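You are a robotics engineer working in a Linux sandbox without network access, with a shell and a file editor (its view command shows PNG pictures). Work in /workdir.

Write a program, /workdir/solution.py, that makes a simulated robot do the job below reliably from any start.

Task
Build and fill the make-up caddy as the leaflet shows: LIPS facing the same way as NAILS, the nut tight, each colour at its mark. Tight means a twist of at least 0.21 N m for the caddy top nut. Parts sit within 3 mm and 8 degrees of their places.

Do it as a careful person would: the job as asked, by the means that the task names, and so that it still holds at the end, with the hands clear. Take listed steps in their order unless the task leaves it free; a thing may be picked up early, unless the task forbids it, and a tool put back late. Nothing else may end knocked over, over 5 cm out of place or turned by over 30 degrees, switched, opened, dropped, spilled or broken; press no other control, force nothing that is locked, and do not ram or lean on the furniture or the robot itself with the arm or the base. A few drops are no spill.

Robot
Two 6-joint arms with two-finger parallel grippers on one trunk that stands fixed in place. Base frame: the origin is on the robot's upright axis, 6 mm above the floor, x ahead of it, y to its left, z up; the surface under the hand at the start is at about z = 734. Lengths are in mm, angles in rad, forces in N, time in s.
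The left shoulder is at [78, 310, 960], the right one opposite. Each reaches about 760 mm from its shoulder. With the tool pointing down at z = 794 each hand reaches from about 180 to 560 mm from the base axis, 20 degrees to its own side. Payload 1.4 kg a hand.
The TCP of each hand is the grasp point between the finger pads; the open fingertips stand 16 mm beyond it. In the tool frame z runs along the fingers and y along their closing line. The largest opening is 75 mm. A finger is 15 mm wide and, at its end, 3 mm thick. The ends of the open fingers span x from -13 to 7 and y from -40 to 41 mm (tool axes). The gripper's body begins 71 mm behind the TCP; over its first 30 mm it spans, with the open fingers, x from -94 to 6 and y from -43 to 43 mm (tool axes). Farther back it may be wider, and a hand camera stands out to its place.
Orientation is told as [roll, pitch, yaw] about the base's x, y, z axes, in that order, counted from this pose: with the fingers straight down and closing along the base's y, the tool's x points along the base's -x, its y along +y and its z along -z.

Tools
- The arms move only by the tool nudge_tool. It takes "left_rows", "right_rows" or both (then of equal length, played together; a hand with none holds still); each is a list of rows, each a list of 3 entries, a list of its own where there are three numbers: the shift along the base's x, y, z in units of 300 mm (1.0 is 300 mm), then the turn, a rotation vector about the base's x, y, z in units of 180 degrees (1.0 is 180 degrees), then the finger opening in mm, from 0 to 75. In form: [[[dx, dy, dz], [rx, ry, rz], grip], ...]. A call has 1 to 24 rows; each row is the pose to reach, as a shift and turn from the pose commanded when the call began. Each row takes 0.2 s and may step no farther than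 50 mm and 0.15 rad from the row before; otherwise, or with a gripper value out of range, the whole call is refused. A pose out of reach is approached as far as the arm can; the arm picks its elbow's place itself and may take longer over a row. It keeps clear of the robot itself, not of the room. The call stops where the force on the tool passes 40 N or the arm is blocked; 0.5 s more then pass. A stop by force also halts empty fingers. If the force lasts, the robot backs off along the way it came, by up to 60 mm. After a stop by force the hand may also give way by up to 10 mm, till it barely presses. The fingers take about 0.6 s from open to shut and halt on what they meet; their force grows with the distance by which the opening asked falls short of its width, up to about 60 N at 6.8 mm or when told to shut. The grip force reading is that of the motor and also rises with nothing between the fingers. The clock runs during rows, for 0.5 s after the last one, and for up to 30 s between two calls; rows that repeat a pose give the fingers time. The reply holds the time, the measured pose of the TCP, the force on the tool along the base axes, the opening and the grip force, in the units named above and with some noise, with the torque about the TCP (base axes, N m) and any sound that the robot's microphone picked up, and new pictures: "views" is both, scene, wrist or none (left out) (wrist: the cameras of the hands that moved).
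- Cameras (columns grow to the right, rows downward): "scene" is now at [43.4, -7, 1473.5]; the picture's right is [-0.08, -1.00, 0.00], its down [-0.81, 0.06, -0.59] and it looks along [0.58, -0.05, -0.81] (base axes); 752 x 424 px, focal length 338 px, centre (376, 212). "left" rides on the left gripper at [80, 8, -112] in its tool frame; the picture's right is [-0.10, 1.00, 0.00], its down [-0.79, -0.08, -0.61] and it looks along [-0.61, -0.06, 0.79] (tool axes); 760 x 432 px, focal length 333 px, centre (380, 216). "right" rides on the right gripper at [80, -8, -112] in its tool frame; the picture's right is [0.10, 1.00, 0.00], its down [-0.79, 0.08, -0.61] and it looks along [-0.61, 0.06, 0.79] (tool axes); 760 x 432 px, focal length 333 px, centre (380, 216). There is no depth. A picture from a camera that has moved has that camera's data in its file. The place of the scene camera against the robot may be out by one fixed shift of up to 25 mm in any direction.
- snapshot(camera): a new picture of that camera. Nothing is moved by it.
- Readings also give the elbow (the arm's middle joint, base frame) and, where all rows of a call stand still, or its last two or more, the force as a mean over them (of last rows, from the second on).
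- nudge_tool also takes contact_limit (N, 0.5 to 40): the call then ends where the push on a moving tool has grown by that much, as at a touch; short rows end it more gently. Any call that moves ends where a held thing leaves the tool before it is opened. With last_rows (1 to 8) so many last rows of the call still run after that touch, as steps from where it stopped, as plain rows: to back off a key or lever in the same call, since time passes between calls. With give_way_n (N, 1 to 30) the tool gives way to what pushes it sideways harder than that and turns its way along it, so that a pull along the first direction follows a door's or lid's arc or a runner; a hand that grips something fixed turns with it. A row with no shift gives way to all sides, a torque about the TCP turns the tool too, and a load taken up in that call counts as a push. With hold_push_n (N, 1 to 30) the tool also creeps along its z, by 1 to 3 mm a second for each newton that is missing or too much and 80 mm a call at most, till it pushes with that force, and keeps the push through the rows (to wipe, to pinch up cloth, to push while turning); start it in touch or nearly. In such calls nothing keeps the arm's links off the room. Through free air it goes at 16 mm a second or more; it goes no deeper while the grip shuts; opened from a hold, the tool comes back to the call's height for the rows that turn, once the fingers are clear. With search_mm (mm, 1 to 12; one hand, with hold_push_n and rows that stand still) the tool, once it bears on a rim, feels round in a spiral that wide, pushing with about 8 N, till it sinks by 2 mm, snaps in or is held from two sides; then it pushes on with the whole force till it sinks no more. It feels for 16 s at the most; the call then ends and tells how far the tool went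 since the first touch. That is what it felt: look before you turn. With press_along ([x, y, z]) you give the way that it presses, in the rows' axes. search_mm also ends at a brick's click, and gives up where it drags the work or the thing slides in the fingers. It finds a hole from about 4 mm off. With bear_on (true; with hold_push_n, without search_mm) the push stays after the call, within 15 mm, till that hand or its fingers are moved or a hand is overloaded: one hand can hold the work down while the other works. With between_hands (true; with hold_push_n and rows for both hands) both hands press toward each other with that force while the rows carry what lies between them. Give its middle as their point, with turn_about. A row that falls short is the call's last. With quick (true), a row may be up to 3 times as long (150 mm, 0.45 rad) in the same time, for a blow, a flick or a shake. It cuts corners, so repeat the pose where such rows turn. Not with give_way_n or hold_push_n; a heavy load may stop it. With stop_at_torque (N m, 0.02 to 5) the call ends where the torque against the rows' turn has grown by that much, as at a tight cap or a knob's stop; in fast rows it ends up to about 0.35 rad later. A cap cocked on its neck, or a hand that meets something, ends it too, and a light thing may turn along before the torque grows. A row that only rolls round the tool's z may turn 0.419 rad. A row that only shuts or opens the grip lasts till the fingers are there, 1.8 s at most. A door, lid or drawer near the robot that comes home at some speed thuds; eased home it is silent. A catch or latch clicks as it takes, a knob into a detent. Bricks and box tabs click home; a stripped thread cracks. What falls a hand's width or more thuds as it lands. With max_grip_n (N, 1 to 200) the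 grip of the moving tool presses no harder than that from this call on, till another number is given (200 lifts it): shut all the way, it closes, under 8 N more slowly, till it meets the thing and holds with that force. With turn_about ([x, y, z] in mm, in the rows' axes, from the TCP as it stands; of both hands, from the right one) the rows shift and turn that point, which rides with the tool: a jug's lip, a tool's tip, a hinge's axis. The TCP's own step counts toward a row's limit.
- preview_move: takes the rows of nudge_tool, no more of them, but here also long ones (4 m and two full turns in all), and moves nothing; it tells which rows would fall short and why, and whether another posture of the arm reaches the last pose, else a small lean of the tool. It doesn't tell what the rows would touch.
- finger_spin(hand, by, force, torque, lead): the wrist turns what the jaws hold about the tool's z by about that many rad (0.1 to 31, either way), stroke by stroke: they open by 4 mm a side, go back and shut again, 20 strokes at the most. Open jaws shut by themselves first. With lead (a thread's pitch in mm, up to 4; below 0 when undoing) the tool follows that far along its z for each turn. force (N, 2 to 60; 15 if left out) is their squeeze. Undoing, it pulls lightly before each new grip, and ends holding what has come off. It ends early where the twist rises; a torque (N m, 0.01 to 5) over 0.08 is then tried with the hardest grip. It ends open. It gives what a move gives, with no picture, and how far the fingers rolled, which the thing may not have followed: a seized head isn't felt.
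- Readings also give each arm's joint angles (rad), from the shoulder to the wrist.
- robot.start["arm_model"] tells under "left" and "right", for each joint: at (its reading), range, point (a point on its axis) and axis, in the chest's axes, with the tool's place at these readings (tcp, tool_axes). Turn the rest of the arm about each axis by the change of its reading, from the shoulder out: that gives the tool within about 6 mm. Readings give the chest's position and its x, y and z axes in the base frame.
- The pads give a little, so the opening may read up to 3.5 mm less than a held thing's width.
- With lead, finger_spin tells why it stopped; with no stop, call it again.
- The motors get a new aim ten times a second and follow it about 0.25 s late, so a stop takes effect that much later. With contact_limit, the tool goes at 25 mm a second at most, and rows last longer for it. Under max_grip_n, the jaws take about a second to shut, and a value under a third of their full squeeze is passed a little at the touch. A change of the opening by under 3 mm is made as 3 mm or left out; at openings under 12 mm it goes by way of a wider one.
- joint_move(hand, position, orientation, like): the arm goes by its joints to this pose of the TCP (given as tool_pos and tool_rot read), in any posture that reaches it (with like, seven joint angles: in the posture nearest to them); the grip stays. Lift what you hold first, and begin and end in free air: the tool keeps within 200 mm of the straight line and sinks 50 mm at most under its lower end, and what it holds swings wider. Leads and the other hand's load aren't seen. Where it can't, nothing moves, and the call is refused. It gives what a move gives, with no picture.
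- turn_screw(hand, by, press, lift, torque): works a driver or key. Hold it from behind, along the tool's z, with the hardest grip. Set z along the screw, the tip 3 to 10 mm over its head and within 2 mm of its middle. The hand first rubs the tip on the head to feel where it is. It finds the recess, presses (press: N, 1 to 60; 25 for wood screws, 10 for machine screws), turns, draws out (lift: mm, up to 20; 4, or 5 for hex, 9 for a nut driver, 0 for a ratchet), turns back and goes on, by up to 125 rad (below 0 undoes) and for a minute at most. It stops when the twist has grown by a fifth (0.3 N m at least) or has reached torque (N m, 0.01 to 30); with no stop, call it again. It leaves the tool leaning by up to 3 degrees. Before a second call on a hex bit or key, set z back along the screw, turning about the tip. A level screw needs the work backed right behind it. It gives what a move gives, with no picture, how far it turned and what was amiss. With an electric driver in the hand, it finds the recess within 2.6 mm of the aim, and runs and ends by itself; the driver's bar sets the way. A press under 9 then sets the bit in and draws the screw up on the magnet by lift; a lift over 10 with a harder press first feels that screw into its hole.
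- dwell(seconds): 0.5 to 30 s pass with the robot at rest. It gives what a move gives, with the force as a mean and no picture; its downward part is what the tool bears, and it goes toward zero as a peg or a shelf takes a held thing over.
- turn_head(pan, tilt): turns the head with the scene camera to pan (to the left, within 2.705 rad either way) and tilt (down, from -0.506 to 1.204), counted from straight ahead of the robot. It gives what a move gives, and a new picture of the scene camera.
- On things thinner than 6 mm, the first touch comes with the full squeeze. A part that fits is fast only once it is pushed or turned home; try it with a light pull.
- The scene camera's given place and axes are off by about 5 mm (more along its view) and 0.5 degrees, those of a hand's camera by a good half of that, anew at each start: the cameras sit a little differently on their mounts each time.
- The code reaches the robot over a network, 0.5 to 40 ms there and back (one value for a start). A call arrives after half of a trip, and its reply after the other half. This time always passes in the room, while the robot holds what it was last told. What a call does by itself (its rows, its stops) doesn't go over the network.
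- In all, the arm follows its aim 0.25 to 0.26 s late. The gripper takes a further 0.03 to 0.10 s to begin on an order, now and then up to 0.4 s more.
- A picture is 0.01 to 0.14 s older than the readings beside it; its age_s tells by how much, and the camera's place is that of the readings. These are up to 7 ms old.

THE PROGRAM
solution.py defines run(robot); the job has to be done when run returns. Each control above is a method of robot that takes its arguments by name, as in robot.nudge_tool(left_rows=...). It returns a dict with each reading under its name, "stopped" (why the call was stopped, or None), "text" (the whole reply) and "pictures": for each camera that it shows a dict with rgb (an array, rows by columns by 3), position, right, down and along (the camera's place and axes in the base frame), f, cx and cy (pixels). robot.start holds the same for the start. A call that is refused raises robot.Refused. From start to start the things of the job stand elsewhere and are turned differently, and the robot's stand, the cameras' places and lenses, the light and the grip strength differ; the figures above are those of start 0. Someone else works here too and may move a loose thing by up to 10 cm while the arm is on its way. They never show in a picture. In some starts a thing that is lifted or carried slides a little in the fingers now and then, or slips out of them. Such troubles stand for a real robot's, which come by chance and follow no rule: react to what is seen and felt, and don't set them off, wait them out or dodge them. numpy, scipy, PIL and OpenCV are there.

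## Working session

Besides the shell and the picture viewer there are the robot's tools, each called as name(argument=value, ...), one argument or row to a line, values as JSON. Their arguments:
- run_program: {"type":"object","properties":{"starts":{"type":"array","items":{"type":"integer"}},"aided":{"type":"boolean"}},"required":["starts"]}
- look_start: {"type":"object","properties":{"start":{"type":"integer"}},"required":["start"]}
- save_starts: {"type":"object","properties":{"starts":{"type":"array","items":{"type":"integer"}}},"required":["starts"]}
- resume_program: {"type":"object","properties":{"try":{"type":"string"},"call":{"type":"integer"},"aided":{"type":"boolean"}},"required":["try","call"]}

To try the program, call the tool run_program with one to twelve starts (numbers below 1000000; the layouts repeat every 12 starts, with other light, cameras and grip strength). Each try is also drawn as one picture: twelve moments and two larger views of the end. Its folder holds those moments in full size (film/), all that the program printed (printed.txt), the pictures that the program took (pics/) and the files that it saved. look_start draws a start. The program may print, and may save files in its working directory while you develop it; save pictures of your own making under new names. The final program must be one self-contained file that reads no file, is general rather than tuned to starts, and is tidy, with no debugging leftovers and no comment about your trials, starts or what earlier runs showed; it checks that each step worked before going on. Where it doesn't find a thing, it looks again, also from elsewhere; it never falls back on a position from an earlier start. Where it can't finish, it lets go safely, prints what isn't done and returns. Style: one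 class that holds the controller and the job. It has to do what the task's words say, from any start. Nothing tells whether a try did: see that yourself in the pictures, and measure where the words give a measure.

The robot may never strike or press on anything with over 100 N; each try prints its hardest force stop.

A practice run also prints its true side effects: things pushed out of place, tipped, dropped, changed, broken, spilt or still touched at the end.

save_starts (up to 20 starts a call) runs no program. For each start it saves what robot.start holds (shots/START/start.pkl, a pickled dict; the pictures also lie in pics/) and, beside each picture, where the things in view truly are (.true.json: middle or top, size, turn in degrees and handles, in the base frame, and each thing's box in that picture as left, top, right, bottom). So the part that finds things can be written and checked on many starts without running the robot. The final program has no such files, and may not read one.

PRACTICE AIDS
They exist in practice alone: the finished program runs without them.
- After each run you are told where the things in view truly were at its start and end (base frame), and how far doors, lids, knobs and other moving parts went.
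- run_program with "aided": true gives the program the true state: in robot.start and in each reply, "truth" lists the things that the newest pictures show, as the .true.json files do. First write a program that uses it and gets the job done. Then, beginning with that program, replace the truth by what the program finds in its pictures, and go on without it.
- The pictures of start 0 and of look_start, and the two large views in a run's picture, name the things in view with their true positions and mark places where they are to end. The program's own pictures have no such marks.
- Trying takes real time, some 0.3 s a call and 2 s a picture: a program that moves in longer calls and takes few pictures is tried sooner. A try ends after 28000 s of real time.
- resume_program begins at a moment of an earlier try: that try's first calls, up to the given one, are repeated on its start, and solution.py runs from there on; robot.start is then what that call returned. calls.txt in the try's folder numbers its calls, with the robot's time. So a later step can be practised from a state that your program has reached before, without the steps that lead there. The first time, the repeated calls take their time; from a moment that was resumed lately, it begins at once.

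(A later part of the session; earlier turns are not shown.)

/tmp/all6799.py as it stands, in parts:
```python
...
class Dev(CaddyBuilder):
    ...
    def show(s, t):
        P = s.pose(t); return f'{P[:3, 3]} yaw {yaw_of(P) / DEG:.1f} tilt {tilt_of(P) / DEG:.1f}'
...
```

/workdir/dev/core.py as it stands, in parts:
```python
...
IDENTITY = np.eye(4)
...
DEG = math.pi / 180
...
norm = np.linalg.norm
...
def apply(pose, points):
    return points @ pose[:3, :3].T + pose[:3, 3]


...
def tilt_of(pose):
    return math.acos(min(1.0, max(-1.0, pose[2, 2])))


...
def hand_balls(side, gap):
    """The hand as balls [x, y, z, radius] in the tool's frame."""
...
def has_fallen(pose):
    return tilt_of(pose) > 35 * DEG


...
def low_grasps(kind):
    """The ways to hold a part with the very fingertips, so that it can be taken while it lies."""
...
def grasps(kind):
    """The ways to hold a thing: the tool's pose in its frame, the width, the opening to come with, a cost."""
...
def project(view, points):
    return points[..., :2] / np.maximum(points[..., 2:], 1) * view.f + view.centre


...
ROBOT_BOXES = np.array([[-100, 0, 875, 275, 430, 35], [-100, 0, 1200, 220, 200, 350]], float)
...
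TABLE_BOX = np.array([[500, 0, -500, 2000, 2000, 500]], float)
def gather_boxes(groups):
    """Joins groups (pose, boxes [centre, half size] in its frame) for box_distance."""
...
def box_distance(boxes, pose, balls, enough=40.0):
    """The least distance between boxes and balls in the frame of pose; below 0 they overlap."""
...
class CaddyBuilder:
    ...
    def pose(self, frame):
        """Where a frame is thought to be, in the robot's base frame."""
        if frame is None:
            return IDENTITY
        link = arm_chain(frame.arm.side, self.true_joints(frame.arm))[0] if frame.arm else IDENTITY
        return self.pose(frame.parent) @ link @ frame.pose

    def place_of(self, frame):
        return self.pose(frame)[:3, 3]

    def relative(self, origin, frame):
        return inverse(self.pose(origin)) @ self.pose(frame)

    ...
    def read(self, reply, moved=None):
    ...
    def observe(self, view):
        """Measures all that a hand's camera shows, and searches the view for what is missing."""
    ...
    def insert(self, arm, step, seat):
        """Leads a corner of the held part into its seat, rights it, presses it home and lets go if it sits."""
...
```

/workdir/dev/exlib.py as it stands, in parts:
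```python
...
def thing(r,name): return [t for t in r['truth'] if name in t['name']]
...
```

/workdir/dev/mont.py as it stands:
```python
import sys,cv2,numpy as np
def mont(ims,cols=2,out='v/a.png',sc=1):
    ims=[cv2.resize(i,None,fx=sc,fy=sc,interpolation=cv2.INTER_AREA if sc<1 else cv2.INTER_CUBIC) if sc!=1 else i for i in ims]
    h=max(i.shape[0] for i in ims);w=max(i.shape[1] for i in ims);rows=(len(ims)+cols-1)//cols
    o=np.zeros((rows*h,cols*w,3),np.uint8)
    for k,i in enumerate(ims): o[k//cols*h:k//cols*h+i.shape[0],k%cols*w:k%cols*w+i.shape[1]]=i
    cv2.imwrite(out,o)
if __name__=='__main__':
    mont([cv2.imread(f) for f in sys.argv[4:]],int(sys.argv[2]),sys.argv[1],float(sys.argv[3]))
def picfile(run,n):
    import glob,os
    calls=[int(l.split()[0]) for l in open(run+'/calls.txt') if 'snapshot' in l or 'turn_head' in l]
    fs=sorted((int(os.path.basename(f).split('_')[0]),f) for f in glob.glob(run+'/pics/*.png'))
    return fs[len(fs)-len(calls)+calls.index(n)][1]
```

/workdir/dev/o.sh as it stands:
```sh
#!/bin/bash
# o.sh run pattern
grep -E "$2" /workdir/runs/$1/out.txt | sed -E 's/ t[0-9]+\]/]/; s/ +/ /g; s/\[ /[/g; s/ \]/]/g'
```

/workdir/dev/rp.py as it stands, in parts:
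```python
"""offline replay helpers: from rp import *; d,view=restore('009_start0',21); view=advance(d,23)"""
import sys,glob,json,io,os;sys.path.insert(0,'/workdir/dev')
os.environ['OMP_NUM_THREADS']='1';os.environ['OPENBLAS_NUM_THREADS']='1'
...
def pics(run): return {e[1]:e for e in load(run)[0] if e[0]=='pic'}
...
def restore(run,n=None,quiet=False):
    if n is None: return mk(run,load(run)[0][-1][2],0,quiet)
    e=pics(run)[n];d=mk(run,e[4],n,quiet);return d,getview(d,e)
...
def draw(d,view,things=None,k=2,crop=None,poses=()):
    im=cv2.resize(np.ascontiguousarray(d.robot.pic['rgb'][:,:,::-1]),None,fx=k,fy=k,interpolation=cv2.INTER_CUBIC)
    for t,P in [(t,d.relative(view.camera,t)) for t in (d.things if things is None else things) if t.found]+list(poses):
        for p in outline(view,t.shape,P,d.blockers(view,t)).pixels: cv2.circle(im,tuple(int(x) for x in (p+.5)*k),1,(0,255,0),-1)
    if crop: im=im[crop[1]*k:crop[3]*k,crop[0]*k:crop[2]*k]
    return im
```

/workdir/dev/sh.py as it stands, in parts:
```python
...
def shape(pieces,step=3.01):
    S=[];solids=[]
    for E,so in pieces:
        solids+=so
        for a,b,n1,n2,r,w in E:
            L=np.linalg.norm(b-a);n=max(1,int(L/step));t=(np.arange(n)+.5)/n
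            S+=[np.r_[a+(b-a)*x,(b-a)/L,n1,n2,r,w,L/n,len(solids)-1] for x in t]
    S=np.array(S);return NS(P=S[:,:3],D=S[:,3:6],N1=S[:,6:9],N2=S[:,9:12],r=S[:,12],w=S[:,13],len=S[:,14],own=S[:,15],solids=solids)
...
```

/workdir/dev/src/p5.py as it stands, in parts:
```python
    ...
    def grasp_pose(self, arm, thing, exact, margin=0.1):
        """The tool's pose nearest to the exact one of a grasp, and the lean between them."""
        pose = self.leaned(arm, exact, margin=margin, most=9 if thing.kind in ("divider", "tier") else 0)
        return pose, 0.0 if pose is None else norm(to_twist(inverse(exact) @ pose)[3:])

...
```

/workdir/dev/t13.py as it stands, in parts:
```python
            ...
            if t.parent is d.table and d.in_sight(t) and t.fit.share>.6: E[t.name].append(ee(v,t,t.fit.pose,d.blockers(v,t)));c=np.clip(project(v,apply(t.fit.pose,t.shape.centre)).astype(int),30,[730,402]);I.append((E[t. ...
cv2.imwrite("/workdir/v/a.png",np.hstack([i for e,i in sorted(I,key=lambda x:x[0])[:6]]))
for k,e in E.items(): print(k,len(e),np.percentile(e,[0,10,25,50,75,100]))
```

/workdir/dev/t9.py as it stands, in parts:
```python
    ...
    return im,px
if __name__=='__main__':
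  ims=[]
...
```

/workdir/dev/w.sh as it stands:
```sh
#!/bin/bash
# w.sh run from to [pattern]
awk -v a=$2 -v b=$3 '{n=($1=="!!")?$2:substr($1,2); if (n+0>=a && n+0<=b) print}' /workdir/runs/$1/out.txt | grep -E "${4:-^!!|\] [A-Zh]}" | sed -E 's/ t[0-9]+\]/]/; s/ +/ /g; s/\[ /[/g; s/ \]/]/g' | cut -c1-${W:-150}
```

```bash
cd /workdir; cat > dev/t15.py <<'E'
import sys; sys.path.insert(0,'/workdir/dev')
from rp import *
import re
def cases(R='021',S=range(48,60)):
    for s in S:
        run=f'{R}_start{s}'
        L=open(f'/workdir/runs/{run}/out.txt').read().split('\n')
        for i,l in enumerate(L):
            m=re.match(r'\[(\d+) t\d+\] GAVEUP (.*)',l)
            if m:
                why=[x for x in L[:i] if 'SETBACK' in x][-1].split(m[2])[-1][:22]
                yield run,int(m[1]),m[2],why
def case(run,n,name):
    P=pics(run);k=max(x for x in P if x<=n)
    later=[x for x in P if x>n]
    d,v=restore(run,k,True);i=[st.done for st in d.steps].index(False)
    while d.steps[i].thing.name!=name: d.steps[i].done=True;i+=1
    d.observe(v)
    return d,v,d.steps[i],P[k][5]
if __name__=='__main__':
    ims=[];out=[]
    for j,(run,n,name,why) in enumerate(cases()):
        d,v,st,T=case(run,n,name);t=st.thing;c=apply(d.pose(t),t.shape.centre)
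        T=T['things'] if isinstance(T,dict) else T or []
        tt=min([x for x in T if t.kind in x['name'] or t.kind=='varnish' and 'nail' in x['name']],key=lambda x:norm(np.array(x['centre'])-c),default=None)
        print(j,run[-2:],n,name,why,'|',c.round(),'h',round(c[2]-d.place_of(d.table)[2],1),'tilt',round(tilt_of(d.pose(t))/DEG),'q',t.fit and round(t.fit.quality,2),'|',tt and (np.round(tt['centre']),tt.get('tilt',tt.get('tilt_deg'))))
        p=project(v,apply(d.relative(v.camera,t),t.shape.centre));x=int(np.clip(p[0]-100,0,560));y=int(np.clip(p[1]-75,0,282))
        im=draw(d,v,[t],2,(x,y,x+200,y+150));im=cv2.resize(im,(320,240),interpolation=cv2.INTER_AREA);cv2.putText(im,f'{j}',(5,20),0,.7,(0,0,255),2);ims.append(im)
    while len(ims)%5: ims.append(0*ims[0])
    cv2.imwrite('/workdir/v/a.png',np.vstack([np.hstack(ims[i:i+5]) for i in range(0,len(ims),5)]))
E
time python3 dev/t15.py
```

```text
0 48 217 divider  it cannot be taken wh | [291. -41. 763.] h 22.9 tilt 89 q 0.62 | (array([357., -17., 791.]), 4)
1 49 231 divider  no grip suits both it | [582. 148. 771.] h 26.5 tilt 99 q 0.94 | (array([581., 147., 776.]), 100)
2 49 341 teal varnish  it cannot be taken wh | [ 287. -354.  759.] h 13.8 tilt 93 q 0.74 | (array([ 275., -344.,  760.]), 90)
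3 49 397 nut  it cannot be taken wh | [485. -96. 756.] h 11.1 tilt 0 q 0.96 | None
4 49 481 red lipstick  it cannot be taken wh | [ 172. -448.  759.] h 13.6 tilt 16 q 0.68 | (array([ 158., -462.,  755.]), 90)
5 50 168 divider  it cannot be taken wh | [364. -24. 780.] h 52.0 tilt 0 q 0.94 | (array([351., -26., 781.]), 0)
6 50 261 blue varnish  it cannot be taken wh | [ 665. -184.  747.] h 19.7 tilt 90 q 0.68 | (array([ 659., -171.,  751.]), 90)
7 50 849 beige lipstick  there is no place to  | [ 524. -239.  755.] h 27.2 tilt 90 q 0.76 | (array([ 505., -240.,  756.]), 90)
8 51 369 green varnish  it cannot be taken wh | [ 371. -196.  753.] h 14.8 tilt 90 q 0.72 | (array([ 358., -209.,  754.]), 90)
9 51 509 nut  it cannot be taken wh | [538. 174. 753.] h 14.9 tilt 1 q 0.78 | None
10 51 561 purple lipstick  it cannot be taken wh | [ 408. -263.  757.] h 19.3 tilt 90 q 0.85 | (array([ 394., -260.,  759.]), 90)
11 51 722 pink lipstick  it cannot be taken wh | [403. 226. 746.] h 8.0 tilt 90 q 0.7 | (array([387., 229., 749.]), 90)
12 52 263 divider  a place is out of rea | [279. 195. 782.] h 39.0 tilt 0 q 0.99 | (array([277., 197., 787.]), 0)
13 53 392 green varnish  it cannot be taken wh | [524.  -5. 747.] h 12.6 tilt 94 q 0.84 | (array([508.,   0., 750.]), 90)
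14 53 962 nut  it cannot be taken wh | [349. 138. 751.] h 16.2 tilt 88 q 0.68 | None
15 54 134 divider  there is no place to  | [458.  80. 785.] h 39.3 tilt 101 q 0.97 | (array([459.,  82., 789.]), 101)
16 54 134 divider  there is no place to  | [458.  80. 785.] h 39.3 tilt 101 q 0.97 | (array([459.,  82., 789.]), 101)
17 54 134 divider  there is no place to  | [458.  80. 785.] h 39.3 tilt 101 q 0.97 | (array([459.,  82., 789.]), 101)
18 54 134 divider  there is no place to  | [458.  80. 785.] h 39.3 tilt 101 q 0.97 | (array([459.,  82., 789.]), 101)
19 54 134 green varnish  there is no place to  | [ 617. -301.  771.] h 25.6 tilt 0 q None | (array([ 618., -299.,  792.]), 0)
20 54 134 blue varnish  there is no place to  | [ 623. -401.  771.] h 25.7 tilt 0 q None | (array([ 625., -399.,  792.]), 0)
21 54 134 yellow varnish  there is no place to  | [ 564. -255.  772.] h 25.9 tilt 0 q None | (array([ 565., -253.,  792.]), 0)
22 54 134 teal varnish  there is no place to  | [ 570. -355.  771.] h 25.7 tilt 0 q None | (array([ 572., -353.,  792.]), 0)
23 54 134 tier  there is no place to  | [685. 341. 772.] h 26.4 tilt 0 q None | (array([684., 343., 776.]), 0)
24 55 223 divider  there is no place to  | [273. 248. 769.] h 31.2 tilt 88 q 0.83 | (array([279., 250., 768.]), 90)
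25 55 223 divider  there is no place to  | [273. 248. 769.] h 31.2 tilt 88 q 0.83 | (array([279., 250., 768.]), 90)
26 55 223 green varnish  there is no place to  | [ 637. -280.  763.] h 25.2 tilt 6 q None | (array([ 640., -276.,  780.]), 0)
27 55 223 blue varnish  there is no place to  | [ 649. -375.  764.] h 25.9 tilt 1 q None | (array([ 654., -375.,  780.]), 0)
28 55 223 yellow varnish  there is no place to  | [ 577. -234.  764.] h 25.9 tilt 0 q None | (array([ 584., -233.,  780.]), 0)
29 55 223 teal varnish  there is no place to  | [ 591. -331.  761.] h 23.4 tilt 20 q None | (array([ 598., -332.,  780.]), 0)
30 55 223 tier  there is no place to  | [575. 344. 764.] h 26.2 tilt 0 q None | (array([582., 344., 764.]), 0)
31 56 576 nut  it cannot be taken wh | [509. 145. 760.] h 16.4 tilt 1 q 0.84 | None
32 56 765 pink lipstick  it cannot be taken wh | [351. -26. 794.] h 50.6 tilt 14 q 0.72 | (array([339., -35., 805.]), 13)
33 57 117 divider  no grip suits both it | [262.   5. 759.] h 24.8 tilt 90 q 0.81 | (array([262.,   6., 761.]), 90)
34 57 435 blue varnish  there is no place to  | [251.  14. 784.] h 49.6 tilt 6 q 0.58 | (array([249.,   9., 802.]), 5)
35 57 435 yellow varnish  there is no place to  | [ 623. -210.  760.] h 25.9 tilt 0 q None | (array([ 623., -211.,  779.]), 0)
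36 57 435 teal varnish  there is no place to  | [ 644. -308.  760.] h 25.7 tilt 0 q None | (array([ 643., -309.,  779.]), 0)
37 57 435 tier  there is no place to  | [574. 205. 760.] h 25.6 tilt 18 q None | (array([574., 205., 763.]), 18)
38 58 224 divider  it cannot be taken wh | [346. -97. 817.] h 77.9 tilt 8 q 0.76 | (array([355., -89., 790.]), 0)
39 59 435 green varnish  it cannot be taken wh | [ 464. -131.  749.] h 14.3 tilt 91 q 0.7 | (array([ 460., -133.,  750.]), 90)
40 59 1001 beige lipstick  it cannot be taken wh | [ 288. -173.  729.] h -5.9 tilt 93 q 0.88 | (array([ 301., -182.,  745.]), 90)
real	0m23.219s
user	0m22.395s
sys	0m0.779s
```

```bash
cd /workdir; sed -i 's/        d,v,st,T=case(run,n,name);t=st.thing;c=/        if j in (16,17,18,19,20,21,22,23,25,26,27,28,29,30,35,36,37): continue\n        d,v,st,T=case(run,n,name);t=st.thing;c=/' dev/t15.py; python3 dev/t15.py >/dev/null
```

```text
(no output)
```

View /workdir/v/a.png

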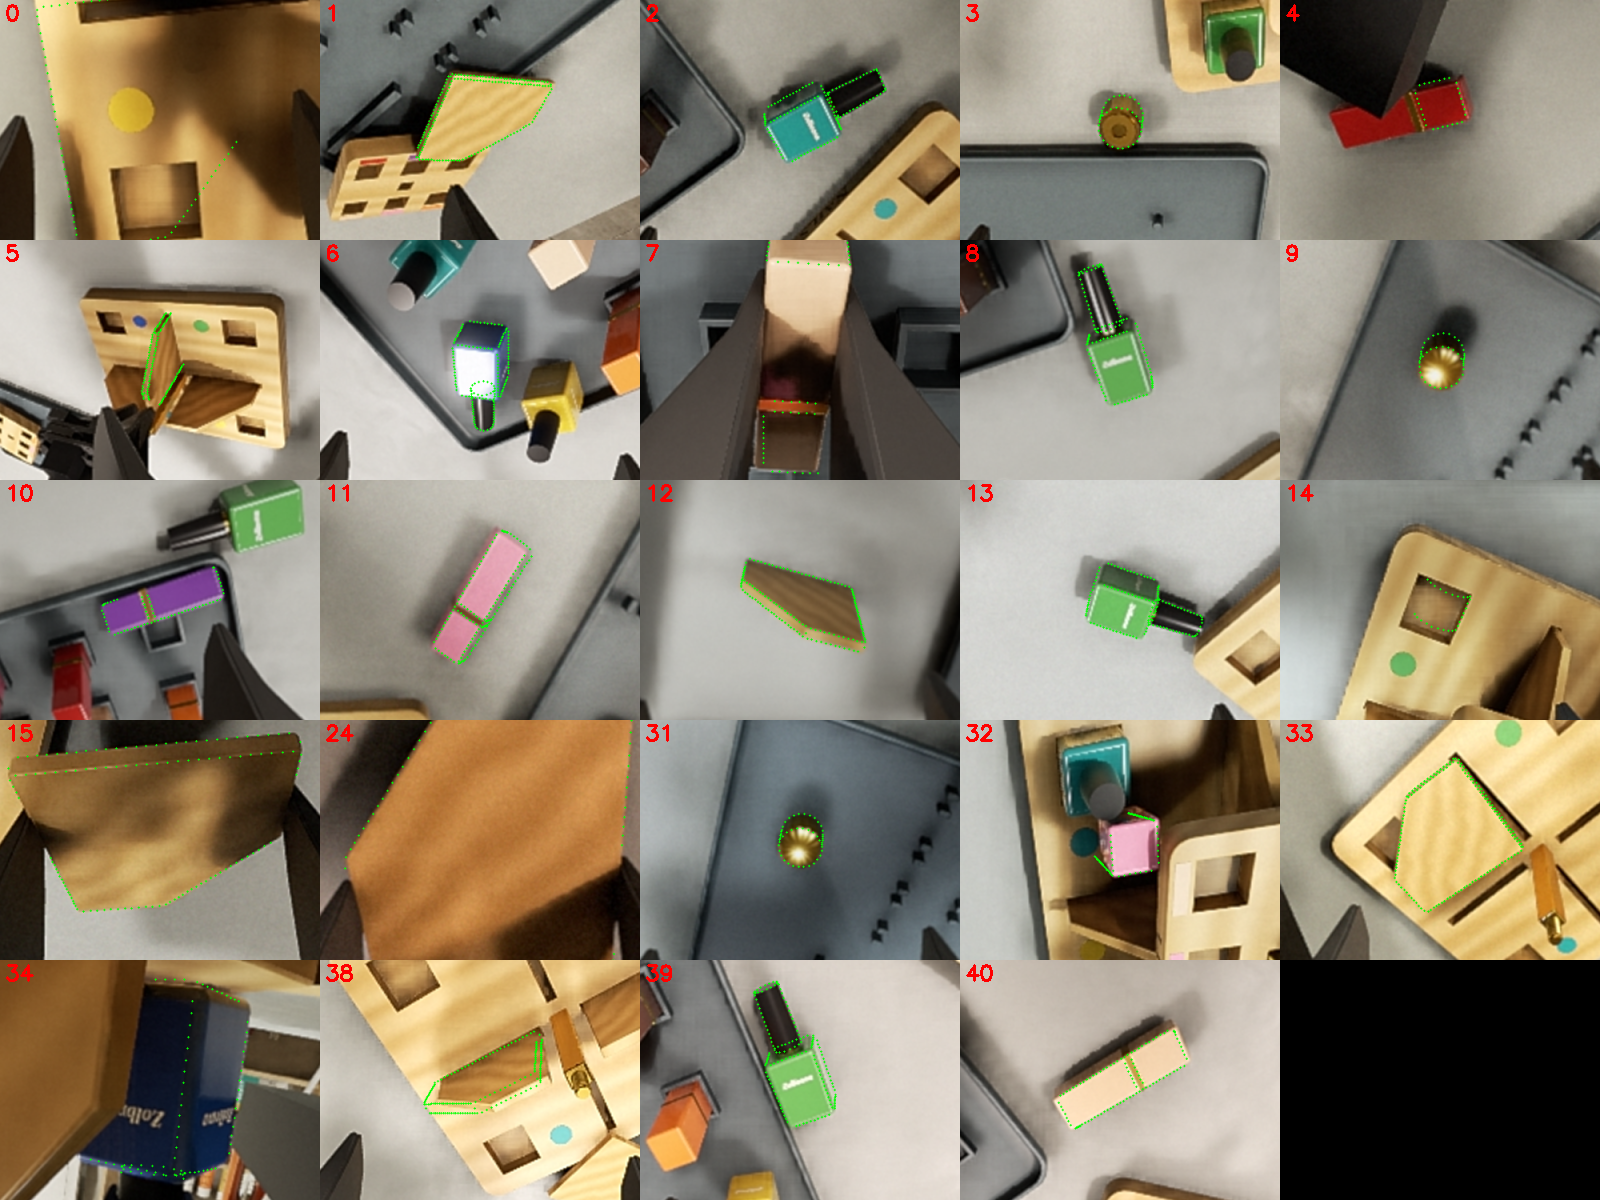

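```bash
cd /workdir; dev/w.sh 021_start50 135 168 '^!!|\] [A-Zh]|divider' | uniq | tail -48; echo; dev/o.sh 021_start51 ' nut ' | uniq | tail -8;  dev/o.sh 021_start56 ' nut ' | uniq | tail -8
```

```text
[137] . l divider q0.90 e0.91 p0.96 sh0.39 s1.3 d1.2 r1.2 
[138] . r divider q0.80 e0.80 p0.94 sh0.70 s1.0 d0.2 r0.0 
[138] . r divider q0.83 e0.83 p0.67 sh1.00 s0.4 d2.6 r0.1 
[138] . r divider q0.89 e0.90 p0.97 sh0.56 s0.9 d0.6 r0.8 
[138] SITS divider True 0.89 [0. 0.2 0.] [0.1 0.9 -0.8]
[138] TAKE divider left [505.5 379.4 733.9] yaw -83.6 tilt 0.2 tilt 10 [-15.9 0. 69.3]
[141] . l divider q0.96 e0.97 p0.97 sh1.00 s1.6 d1.6 r0.6 
[144] . l divider q0.92 e0.93 p0.95 sh1.00 s1.6 d1.3 r0.7 
[146] . l divider q0.94 e0.95 p0.82 sh1.00 s1.4 d1.1 r0.9 
[147] TOOK True 5.1 [-0.2 0.8 1.4 1. 1.4 -1.6]
[149] . l divider q0.99 e0.99 p0.95 sh0.46 s0.4 d0.9 r0.3 
[149] WATCH [-319.7 283.7 23.4] [-0.4 0.2 -16.2] inhand [0.4 -0.1 2.3 0.1 -0.1 0.] 5.1
[149] HOVER divider [1 -1]
[151] . l divider q0.90 e0.91 p0.93 sh0.48 s1.8 d4.2 r1.2 
[151] . l divider q0.80 e0.82 p0.98 sh0.66 s2.0 d1.9 r1.3 
[151] . l divider q0.87 e0.87 p0.97 sh0.45 s0.5 d1.3 r0.3 
[152] . r divider q0.82 e0.82 p0.96 sh0.70 s0.6 d0.1 r0.0 
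[152] . r divider q0.82 e0.82 p0.64 sh1.00 s0.3 d1.9 r0.1 
[152] . r divider q0.91 e0.91 p0.95 sh0.52 s0.6 d0.1 r0.2 
[152] . r divider q0.87 e0.88 p0.94 sh0.34 s1.2 d1.0 r0.1 
[152] WATCH [-1.4 -4.8 116.5] [-1.5 1.2 -0.7] inhand [0.4 0.2 1.7 0.4 -0.2 0.2] 5.1
[154] . l divider q0.88 e0.89 p0.98 sh0.70 s1.3 d0.5 r0.3 
[154] . l divider q0.88 e0.88 p0.98 sh0.63 s0.5 d1.0 r0.4 
[154] . l divider q1.00 e1.00 p0.93 sh0.37 s0.5 d0.5 r1.5 
[155] . r divider q0.75 e0.75 p0.92 sh0.70 s0.5 d0.1 r0.0 
[155] . r divider q0.91 e0.93 p0.99 sh0.65 s2.2 d1.2 r0.6 
[155] . r divider q0.82 e0.82 p0.68 sh1.00 s0.3 d2.0 r0.1 
[155] . r divider q0.92 e0.92 p0.96 sh0.32 s0.3 d0.0 r0.1 
[155] WATCH [0.8 -0.2 57.9] [-0.1 4.7 -0.1] inhand [1.2 0.1 1.5 0.3 0.3 0.2] 5.1
[159] . l divider q0.81 e0.86 p0.98 sh0.68 s3.4 d0.8 r0.3 
[159] . l divider q0.82 e0.85 p0.98 sh0.69 s2.7 d0.4 r0.3 
[159] WATCH [-4.2 -0.1 21.3] [0.1 5. -0.3] inhand [1.2 0.1 1.5 0.3 0.3 0.2] 5.1
[161] WORK True [0.2 -1.3 0.9] [0. 0.1 -0.1] F [-1.9, 1.6, 2.3]
[162] WORK True [-0.5 0.2 1.2] [-0.1 0. -0.1] F [-0.1, 1.3, 1.6]
[163] . l divider q0.84 e0.86 p0.98 sh0.68 s2.0 d0.4 r0.1 
[163] . l divider q0.88 e0.90 p0.98 sh0.68 s2.6 d0.3 r0.2 
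[163] WATCH [-0.4 -0.7 1.] [0. 0.1 -0.2] inhand [1.2 0.1 1.5 0.3 0.3 0.2] 5.1
[166] INSERTED divider True
[167] . l divider q0.92 e0.92 p0.98 sh0.68 s1.5 d0.1 r0.1 
[167] . l divider q0.86 e0.87 p0.98 sh0.69 s1.8 d0.2 r0.1 
[167] . l divider q0.89 e0.89 p0.94 sh0.38 s0.7 d0.4 r2.0 
[168] . r divider q0.82 e0.82 p0.91 sh0.70 s0.3 d0.0 r0.0 
[168] . r divider q0.94 e0.94 p0.99 sh0.58 s1.4 d1.6 r0.5 
[168] . r divider q0.84 e0.84 p0.63 sh1.00 s0.3 d1.6 r0.1 
[168] SITS divider True 0.94 [-0.3 -0.4 1.4] [-0.1 -0.3 -0.3]
[168] SETBACK divider it cannot be taken where it is []
[168] GAVEUP divider
[168] TAKE green varnish right [693. -204.3 733.] yaw 0.8 tilt 0.0 tilt 40 [-3.1 0. 61.9]

[707] . l nut q0.90 e0.90 p0.94 sh1.00 s0.7 d0.9 r0.5 
[711] . l nut q0.85 e0.86 p0.96 sh0.88 s1.1 d1.9 r0.3 
[718] . l nut q0.89 e0.90 p0.81 sh1.00 s1.5 d0.5 r0.1 
[720] . l nut q0.81 e0.82 p0.83 sh1.00 s1.0 d0.3 r0.0 
[722] . l nut q0.62 e0.63 p0.85 sh0.66 s0.8 d0.3 r0.1 
[741] . l nut q0.85 e0.86 p0.91 sh1.00 s1.4 d0.7 r0.1 
[749] . r nut q0.89 e0.90 p0.97 sh1.00 s1.3 d0.4 r0.4 
[753] . r nut q0.96 e0.96 p0.94 sh0.58 s0.5 d0.1 r0.2 
[741] . r nut q0.92 e0.92 p0.90 sh1.00 s0.6 d0.2 r0.0 
[745] . r nut q0.89 e0.89 p0.97 sh1.00 s0.8 d0.2 r0.2 
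[747] . r nut q0.84 e0.84 p0.88 sh0.60 s0.5 d0.1 r0.0 
[751] . r nut q0.90 e0.90 p0.93 sh1.00 s0.8 d0.2 r0.1 
[759] . r nut q0.93 e0.94 p0.92 sh1.00 s1.0 d0.2 r0.1 
[765] . r nut q0.90 e0.90 p0.96 sh1.00 s0.7 d0.1 r0.0 
[778] . r nut q0.95 e0.95 p0.84 sh0.56 s0.5 d0.4 r0.1 
[781] . l nut q0.80 e0.80 p0.98 sh1.00 s0.6 d0.1 r0.2 
```

```bash
cd /workdir; cat > /tmp/a.py <<'E'
import sys; sys.path.insert(0,'/workdir/dev')
from t15 import *
C=list(cases())
def why(d,t):
    at=d.pose(t);opts=grasps(t.kind)+(low_grasps(t.kind) if has_fallen(at) else [])
    G=[('robot',(IDENTITY,ROBOT_BOXES)),('table',(d.pose(d.table),TABLE_BOX))]+[('fence',f) for f in d.fences]+[(x.name,(d.pose(x),x.shape.boxes)) for x in d.things if x.known and x is not t]
    G=[(n,gather_boxes([g])) for n,g in G]
    for arm in d.arms:
        R=[]
        for g in opts:
            p,_=d.grasp_pose(arm,t,at@g.pose)
            if p is not None:
                R.append(min((round(box_distance(b,p,hand_balls(arm.side,round(g.opening))),1),n) for n,b in G))
        print('   ',arm.name,len(R),sorted(R)[::-1][:3])
if __name__=='__main__':
  for j in (2,3,6,8,9,10,11,13,31,39,40):
    run,n,name,w=C[j];d,v,st,T=case(run,n,name);print(j,run,name,d.show(st.thing));why(d,st.thing)
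E
cp /tmp/a.py dev/t16.py; python3 /tmp/a.py
```

```text
2 021_start49 teal varnish [ 305.4 -362.7  759.7] yaw -49.0 tilt 93.1
    left 105 [(-30.6, 'table'), (-34.9, 'table'), (-35.5, 'table')]
    right 107 [(-29.2, 'robot'), (-30.5, 'table'), (-30.6, 'table')]
3 021_start49 nut [484.9 -95.7 740.3] yaw -177.5 tilt 0.3
    left 28 [(-0.7, 'table'), (-0.7, 'table'), (-0.9, 'table')]
    right 131 [(1.3, 'table'), (1.3, 'table'), (1.3, 'table')]
6 021_start50 blue varnish [ 654.3 -201.6  747. ] yaw 93.7 tilt 89.9
    left 0 []
    right 4 [(-28.1, 'table'), (-28.1, 'table'), (-28.2, 'table')]
8 021_start51 green varnish [ 370.8 -175.6  752.7] yaw 13.2 tilt 90.2
    left 0 []
    right 146 [(-3.5, 'tray'), (-3.7, 'tray'), (-3.7, 'tray')]
9 021_start51 nut [537.6 173.9 737.1] yaw 29.5 tilt 1.0
    left 129 [(-0.3, 'tray'), (-0.5, 'tray'), (-0.5, 'tray')]
    right 0 []
10 021_start51 purple lipstick [ 409.7 -300.   757.7] yaw 2.5 tilt 90.4
    left 64 [(0.3, 'tray'), (0.3, 'tray'), (0.3, 'tray')]
    right 415 [(0.3, 'tray'), (0.3, 'green varnish'), (0.2, 'green varnish')]
11 021_start51 pink lipstick [396.5 189.2 746.4] yaw -10.4 tilt 90.1
    left 409 [(-0.8, 'table'), (-0.8, 'table'), (-0.8, 'table')]
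    right 69 [(-1.8, 'tier'), (-1.8, 'teal varnish'), (-3.9, 'table')]
13 021_start53 green varnish [541.8 -14.2 748.7] yaw -30.8 tilt 94.2
    left 22 [(-7.1, 'divider'), (-8.0, 'divider'), (-10.3, 'divider')]
    right 122 [(0.4, 'base'), (-0.0, 'base'), (-0.1, 'base')]
31 021_start56 nut [508.6 145.1 744.2] yaw 6.9 tilt 1.0
    left 131 [(1.1, 'tray'), (1.0, 'tray'), (1.0, 'tray')]
    right 7 [(-1.1, 'tray'), (-1.2, 'tray'), (-1.3, 'tray')]
39 021_start59 green varnish [ 483.8 -130.5  749.2] yaw 85.9 tilt 90.5
    left 80 [(-2.8, 'tray'), (-2.8, 'tray'), (-2.8, 'tray')]
    right 13 [(-2.8, 'tray'), (-2.8, 'tray'), (-2.8, 'tray')]
40 021_start59 beige lipstick [ 250.8 -171.5  730.4] yaw 95.7 tilt 92.5
    left 306 [(-14.1, 'table'), (-16.9, 'table'), (-18.9, 'table')]
    right 357 [(-12.5, 'table'), (-12.5, 'table'), (-12.5, 'table')]
```

```bash
cd /workdir; dev/w.sh 021_start50 30 170 'hunt|LOST|SURVEYED|TAKE' | head -30; echo; dev/w.sh 021_start51 0 510 'hunt nut|SURVEYED' | head; echo; dev/w.sh 021_start56 0 580 'hunt nut|SURVEYED|(DROP|LOST) nut' | head; cat > /tmp/a.py <<'E'
import sys; sys.path.insert(0,'/workdir/dev')
from t16 import *
d,v=restore('021_start50',168,True)
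for t in d.dividers: print(d.show(t),t.found,t.known,t.sightings)
why(d,d.dividers[3])
for run,N in (('021_start51',509),('021_start56',576)):
    p=None
    for n,e in pics(run).items():
        if n>N: break
        d=mk(run,e[4],n,True);s=(d.nut.found,*(d.place_of(d.nut)-d.place_of(d.table)).round())
        if s!=p: print(n,*s,end=' | ')
        p=s
    print()
E
python3 /tmp/a.py
```

```text
[42] hunt tier True 0.95 [594.7 343.7 747.4] yaw -99.1 tilt 0.5
[42] hunt divider True 0.92 [506.9 378.4 735.6] yaw -83.2 tilt 0.1
[42] hunt divider True 0.91 [436.9 370.6 735.6] yaw -83.5 tilt 0.0
[42] hunt divider True 0.91 [471.9 374.6 735.6] yaw -83.4 tilt 0.1
[42] hunt divider True 0.81 [646.9 355. 735.6] yaw -171.2 tilt 0.3
[42] hunt nut False 0.8 
[42] hunt nut True 0.81 [462.3 273.1 735.6] yaw 11.6 tilt 0.2
[52] SURVEYED
[52] TAKE base right [505.9 22.1 729.8] yaw -157.7 tilt 0.1 tilt 50 [2.6 -0. 51.9]
[56] hunt divider True 0.84 [843.7 351.8 732.9] yaw 105.5 tilt 97.6
[77] TAKE divider left [435.5 371.3 733.2] yaw -83.4 tilt 0.2 tilt 0 [-16. 0. 70.]
[92] hunt divider False 0.81 
[92] hunt divider True 0.81 [901.7 312. 717.9] yaw -77.2 tilt 77.1
[109] TAKE divider left [470.7 375.2 733.6] yaw -83.5 tilt 0.1 tilt 10 [-15.9 0. 69.3]
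[138] TAKE divider left [505.5 379.4 733.9] yaw -83.6 tilt 0.2 tilt 10 [-15.9 0. 69.3]
[168] TAKE green varnish right [693. -204.3 733.] yaw 0.8 tilt 0.0 tilt 40 [-3.1 0. 61.9]

[46] hunt nut False 0.68 
[46] hunt nut True 0.72 [537. 175.5 744.8] yaw -3.4 tilt 0.3
[50] SURVEYED
[503] hunt nut False 0.35 
[507] hunt nut False 0.8 
[507] hunt nut True 0.77 [534.4 175. 743.6] yaw 23.2 tilt 1.2

[42] hunt nut True 0.9 [505.1 145.7 750.1] yaw 8.4 tilt 0.2
[46] SURVEYED
[569] DROP nut 3 12
[571] LOST nut [505.5 142.3 809.5] yaw 9.9 tilt 0.8
[574] hunt nut True 0.97 [506.2 146. 748.4] yaw 11.4 tilt 0.8
[299.6   2.  738. ] yaw -157.3 tilt 0.1 True True 24
[391.4  40.7 737.7] yaw 22.0 tilt 0.7 True True 26
[364.3 -24.8 736.7] yaw -67.9 tilt 0.2 True True 27
[915.  326.2 710.7] yaw -76.5 tilt 76.1 True True 8
    left 0 []
    right 0 []
4 False 0.0 0.0 0.0 | 48 True 537.0 175.0 6.0 | 50 True 538.0 175.0 5.0 | 53 True 537.0 175.0 5.0 | 82 True 538.0 175.0 4.0 | 103 True 537.0 175.0 4.0 | 164 True 536.0 175.0 4.0 | 205 True 536.0 174.0 4.0 | 248 True 537.0 175.0 4.0 | 278 True 537.0 176.0 4.0 | 369 True 537.0 175.0 4.0 | 384 True 537.0 176.0 4.0 | 507 False 537.0 176.0 4.0 | 509 True 534.0 175.0 6.0 | 
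4 False 0.0 0.0 0.0 | 44 True 505.0 146.0 5.0 | 46 True 506.0 145.0 5.0 | 49 True 506.0 145.0 4.0 | 56 True 506.0 146.0 4.0 | 163 True 507.0 146.0 4.0 | 569 True 503.0 146.0 28.0 | 574 False 505.0 142.0 66.0 | 576 True 506.0 146.0 5.0 | 
```

```bash
cd /workdir; cat > dev/u.sh <<'E'
#!/bin/bash
# u.sh run pattern : unique lines
/workdir/dev/o.sh $1 "$2" | awk '!s[$0]++' | cut -c1-${W:-140}
E
chmod +x dev/u.sh; dev/u.sh 021_start52 '(DROP|RESTAGE|SETDOWN|SETBACK|GAVEUP|TAKE) divider' | tail -12; for s in 53 56 59 57 58; do echo == $s; dev/u.sh 021_start$s '(DROP|RESTAGE|SETDOWN|GAVEUP) divider|out of reach' | tr '\n' ' '; echo; done; cat dev/t14.py
```

```text
[243] TAKE divider right [278.5 195. 740.6] yaw 180.0 tilt 0.2 tilt 0 [-8. 0. 68.]
[245] TAKE divider right [278.5 195. 740.6] yaw 180.0 tilt 0.2 tilt 0 [-8. 0. 68.]
[247] TAKE divider right [278.5 195. 740.6] yaw 180.0 tilt 0.2 tilt 0 [-8. 0. 68.]
[249] TAKE divider right [278.5 195. 740.6] yaw 180.0 tilt 0.2 tilt 0 [-8. 0. 68.]
[251] TAKE divider right [278.5 195. 740.6] yaw 180.0 tilt 0.2 tilt 0 [-8. 0. 68.]
[253] TAKE divider right [278.5 195. 740.6] yaw 180.0 tilt 0.2 tilt 0 [-8. 0. 68.]
[255] TAKE divider right [278.5 195. 740.6] yaw 180.0 tilt 0.2 tilt 0 [-8. 0. 68.]
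[257] TAKE divider right [278.5 195. 740.6] yaw 180.0 tilt 0.2 tilt 0 [-8. 0. 68.]
[259] TAKE divider right [278.5 195. 740.6] yaw 180.0 tilt 0.2 tilt 0 [-8. 0. 68.]
[261] TAKE divider right [278.5 195. 740.6] yaw 180.0 tilt 0.2 tilt 0 [-8. 0. 68.]
[263] GAVEUP divider
[263] TAKE divider left [512.3 288.2 748.8] yaw -83.1 tilt 0.1 tilt 5 [-16. 0. 69.7]
== 53
[188] DROP divider 11 18 [196] RESTAGE divider 52 [216] RESTAGE divider 64 [223] RESTAGE divider 76 [245] RESTAGE divider 76 [260] SETDOWN divider 
== 56
[155] DROP divider 10 16 [163] RESTAGE divider 41 [180] SETDOWN divider [198] RESTAGE divider 108 [213] SETDOWN divider 
== 59
[249] DROP divider 9 13 [257] RESTAGE divider 47 [271] SETDOWN divider [287] RESTAGE divider 16 [301] SETDOWN divider [316] RESTAGE divider 119 [326] SETBACK divider a place is out of reach ['restage', 'take', 'take', 'straddle', 'work', 'commands_for'] [326] RESTAGE divider 95 [334] SETBACK divider a place is out of reach ['restage', 'take', 'take', 'straddle', 'work', 'commands_for'] [334] RESTAGE divider 92 [344] SETBACK divider a place is out of reach ['restage', 'take', 'take', 'straddle', 'work', 'commands_for'] [344] RESTAGE divider 92 [361] SETDOWN divider 
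== 57
[109] DROP divider 13 15 [117] RESTAGE divider 2 [117] GAVEUP divider 
== 58
[188] DROP divider 15 18 [224] GAVEUP divider 
"""planner check for fallen parts"""
import sys; sys.path.insert(0,'/workdir/dev')
from rp import *
from rp import _cur
run='020_start'+sys.argv[1];P=pics(run);rnd=np.random.default_rng(int(sys.argv[1]))
print({k:len(low_grasps(k)) for k in LOW_GRIPS})
for i in (2,6,9,12):
    n=min(n for n in P if sum(s.done for s in P[n][4]['steps'])==i)
    for rep in range(5):
        d,v=restore(run,n,True);st=_cur(d);t=st.thing;A=attitudes(t.kind)[1:];a=A[-1 if rep==4 else 0]
        while 1:
            p=d.pose(d.table)@shift(rnd.uniform(280,600),rnd.uniform(-300,300))@turn(Z,rnd.uniform(0,7))@resting(t.shape,a)
            if box_distance(d.obstacles(without=[t]),shift(z=3)@p,shape_balls(t.shape))>2: break
        d.put(t,d.table,p,spread(np.zeros(6)));t0=time.time();picks=d.picks(t)
        way=d.plan(picks,[d.pose(st.holder)@s for s in st.seats],d.obstacles(without=[t]),t.kind);o=[]
        def take(arm,thing,g): o.append((arm.name,round(tilt_of(g.pose@DOWN)/DEG)));return True
        d.take=take;d.lift=lambda a:0;d.set_down=lambda a,s:o.append((s[0][:2,3].round(),round(tilt_of(s[0])/DEG)))
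        r=d.restage(st,picks) if way.cost>3*AWKWARD and picks else None
        print(t.kind,p[:2,3].round(),round(tilt_of(p)/DEG),len(picks),picks and round(picks[0][0],1),round(way.cost,1),r,o,round(time.time()-t0),flush=True)
```

```bash
cd /workdir; W=260 dev/w.sh 021_start52 242 245; W=200 dev/w.sh 021_start53 196 262 '^!!|\] [A-Zh]|shake|glide'; echo; cat runs/021*/out.txt runs/020*/out.txt | grep '^!!' | sed -E 's/[-0-9.]+/N/g' | cut -c1-170 | sort | uniq -c | sort -rn | head -12
```

```text
!! 243 nudge_tool {'right hand out of reach, approached as far as the arm can': 'row 1 (row 1: the arm would meet the other arm; short by 39.0 mm and 0.087 rad)'}
[243] TOOK False 23.7 [1.1 1.1 0.6 1.4 1.5 -1.9]
[243] TAKE divider right [278.5 195. 740.6] yaw 180.0 tilt 0.2 tilt 0 [-8. 0. 68.]
!! 245 nudge_tool {'right hand out of reach, approached as far as the arm can': 'row 1 (row 1: the arm would meet the other arm; short by 40.0 mm and 0.087 rad)'}
[245] TOOK False 23.7 [1.1 1.1 0.6 1.4 1.5 -1.9]
[245] TAKE divider right [278.5 195. 740.6] yaw 180.0 tilt 0.2 tilt 0 [-8. 0. 68.]
[196] RESTAGE divider 52
[196] TAKE divider right [491.6 171.9 735.5] yaw -6.1 tilt 89.7 tilt 42 [-0. 17.6 38.7]
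[201] glide [3.3 1.9 3.2] [0.6 -0.6 -0.1]
[202] shake [-1.7 -1.7 -3.] [-0.2 0.4 -0.1] [0.3 -0. -10.3 4.2 0.7 -2.3]
[203] shake [2.6 -0. 0.9] [0. -0.3 0.] [1.3 -3.1 2.6 -0.8 -0.3 2.6]
[205] glide [0.3 1.3 2.6] [0. -0.3 -0.2]
[206] shake [-0.8 -1.9 -3.3] [-0.2 0.1 -0.1] [1.2 -3. -9.6 5.8 -0.6 1.8]
[207] shake [1.7 0.5 1.3] [-0. -0.2 -0.2] [0.7 -4.2 2.5 -1.1 -3.1 1.]
[210] WORK True [-252.3 8.3 -5.7] [45.1 98.3 97.8] F [-2.1, -1.1, 0.5]
[211] WORK True [-252.3 8.3 -5.7] [45.1 98.3 97.8] F [0.3, 0.2, 0.3]
[215] glide [-3.9 -0.8 -6.4] [-0.7 0.4 0.1]
[216] glide [-3.1 -2.1 -7.3] [-0.5 0.8 0.1]
[216] TOOK False 74.8 [0.7 1.1 1.2 0.2 1. -0.6]
[216] RESTAGED True
[216] RESTAGE divider 64
[216] TAKE divider right [491.6 171.9 735.5] yaw -6.1 tilt 89.7 tilt 42 [-0. 16.1 38.7]
[219] hunt divider True 0.89 [525.1 166.2 736.6] yaw -10.2 tilt 90.4
[219] TOOK False 74.8 [0.7 1.1 1.1 0.2 1. -0.6]
[219] RESTAGED True
[223] RESTAGE divider 76
[223] TAKE divider right [525.2 166.7 736.6] yaw -10.1 tilt 90.4 tilt 42 [-0. 16.1 38.7]
[228] glide [0.4 -1.2 5.7] [0.2 0.2 0.3]
[229] shake [-1.8 -2.3 -3.6] [-0.2 0.5 0.2] [1.2 -1.3 -8.1 -0.7 4.4 2.3]
[230] shake [-0.8 0.2 -3.3] [-0.3 -0.2 0.] [-1.2 -3.9 -9.8 4.9 -3.3 4.]
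[232] glide [2.5 1.3 8.4] [0.3 -0.5 -0.1]
[233] shake [-0.4 -1.5 -2.3] [-0. 0.4 -0.1] [0.9 -4.4 -12.8 4.7 1. 0.6]
[234] shake [1.9 1.7 3.5] [0.2 -0.1 -0.1] [0.2 -5.5 4.4 -3.6 0.6 -1.1]
[235] shake [0.9 -3.7 0.1] [-0.4 0.1 -0.3] [2.5 0.7 -7.5 -6.5 -3.6 1.8]
[236] shake [1.6 -0.8 0.] [0.1 -0.1 -0.2] [2.5 -1.7 -5. -1. -1.4 0.4]
[239] WORK True [-273.7 35.4 -5.7] [47.8 95.4 95.3] F [1.7, 1.5, -0.4]
[240] WORK True [-273.7 35.4 -5.7] [47.8 95.4 95.3] F [-4.3, -1.9, 0.7]
[244] glide [-2.1 0.3 -6.6] [-0.4 0.4 0.1]
[245] glide [-0.8 -2.6 -6.3] [-0.3 0.6 -0.1]
[245] TOOK False 74.8 [0.6 1.2 1. 0.2 1. -0.6]
[245] RESTAGED True
[245] RESTAGE divider 76
[245] TAKE divider right [525.2 166.7 736.6] yaw -10.1 tilt 90.4 tilt 42 [-0. 16.1 38.7]
[249] glide [4. -0.3 6.2] [0.3 -0.6 -0.1]
[250] shake [-1.1 -1.6 -0.9] [-0.2 0.3 -0.1] [0.6 2.8 -7.5 -1.2 0.5 -0.2]
[251] shake [-0. 0.2 -0.2] [-0. 0. 0.2] [0.2 -0.9 0.7 -5.4 1.5 2.]
[253] glide [-0.7 0.4 1.3] [-0.1 -0.1 0.]
[256] WORK True [-275.9 37.6 -5.7] [48. 94.7 94.8] F [-1.7, -0.3, -0.1]
[257] WORK True [-275.9 37.6 -5.7] [48. 94.7 94.8] F [-5.8, -2.7, 1.0]
[258] TOOK True 70.7 [0.7 1.2 0.9 0.2 1.1 -0.5]
[259] glide [0. -1.3 -6.2] [-0.2 0.2 -0.1]
[260] WATCH [-276.8 40.6 17.9] [47.8 94.2 95.1] inhand [-2.6 -0.4 1.1 -0.8 -0.7 0.3] 70.7
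[260] SETDOWN divider

     26 !! N nudge_tool {'heard': 'thud'}
     24 !! N nudge_tool {'stopped': 'stopped in row N (left hand): the torque grew by the amount asked; the commanded pose is now the measured one'}
     14 !! N nudge_tool {'right hand out of reach, approached as far as the arm can': 'row N (row N: the arm would meet the other arm; short by N mm and N rad)'}
      3 !! N nudge_tool {'stopped': 'stopped in row N (right hand): the torque grew by the amount asked; the commanded pose is now the measured one'}
      2 !! N nudge_tool {'stopped': 'stopped in row N (left hand): the held thing left the tool; the commanded pose is now the measured one'}
      2 !! N nudge_tool {'right hand out of reach, approached as far as the arm can': "row N (row N: the arm would meet the robot's body; short by N mm and N rad)"}
      1 !! N nudge_tool {'stopped': 'stopped in row N (right hand): the held thing left the tool; the commanded pose is now the measured one'}
      1 !! N nudge_tool {'heard': 'thud, thud'}
```

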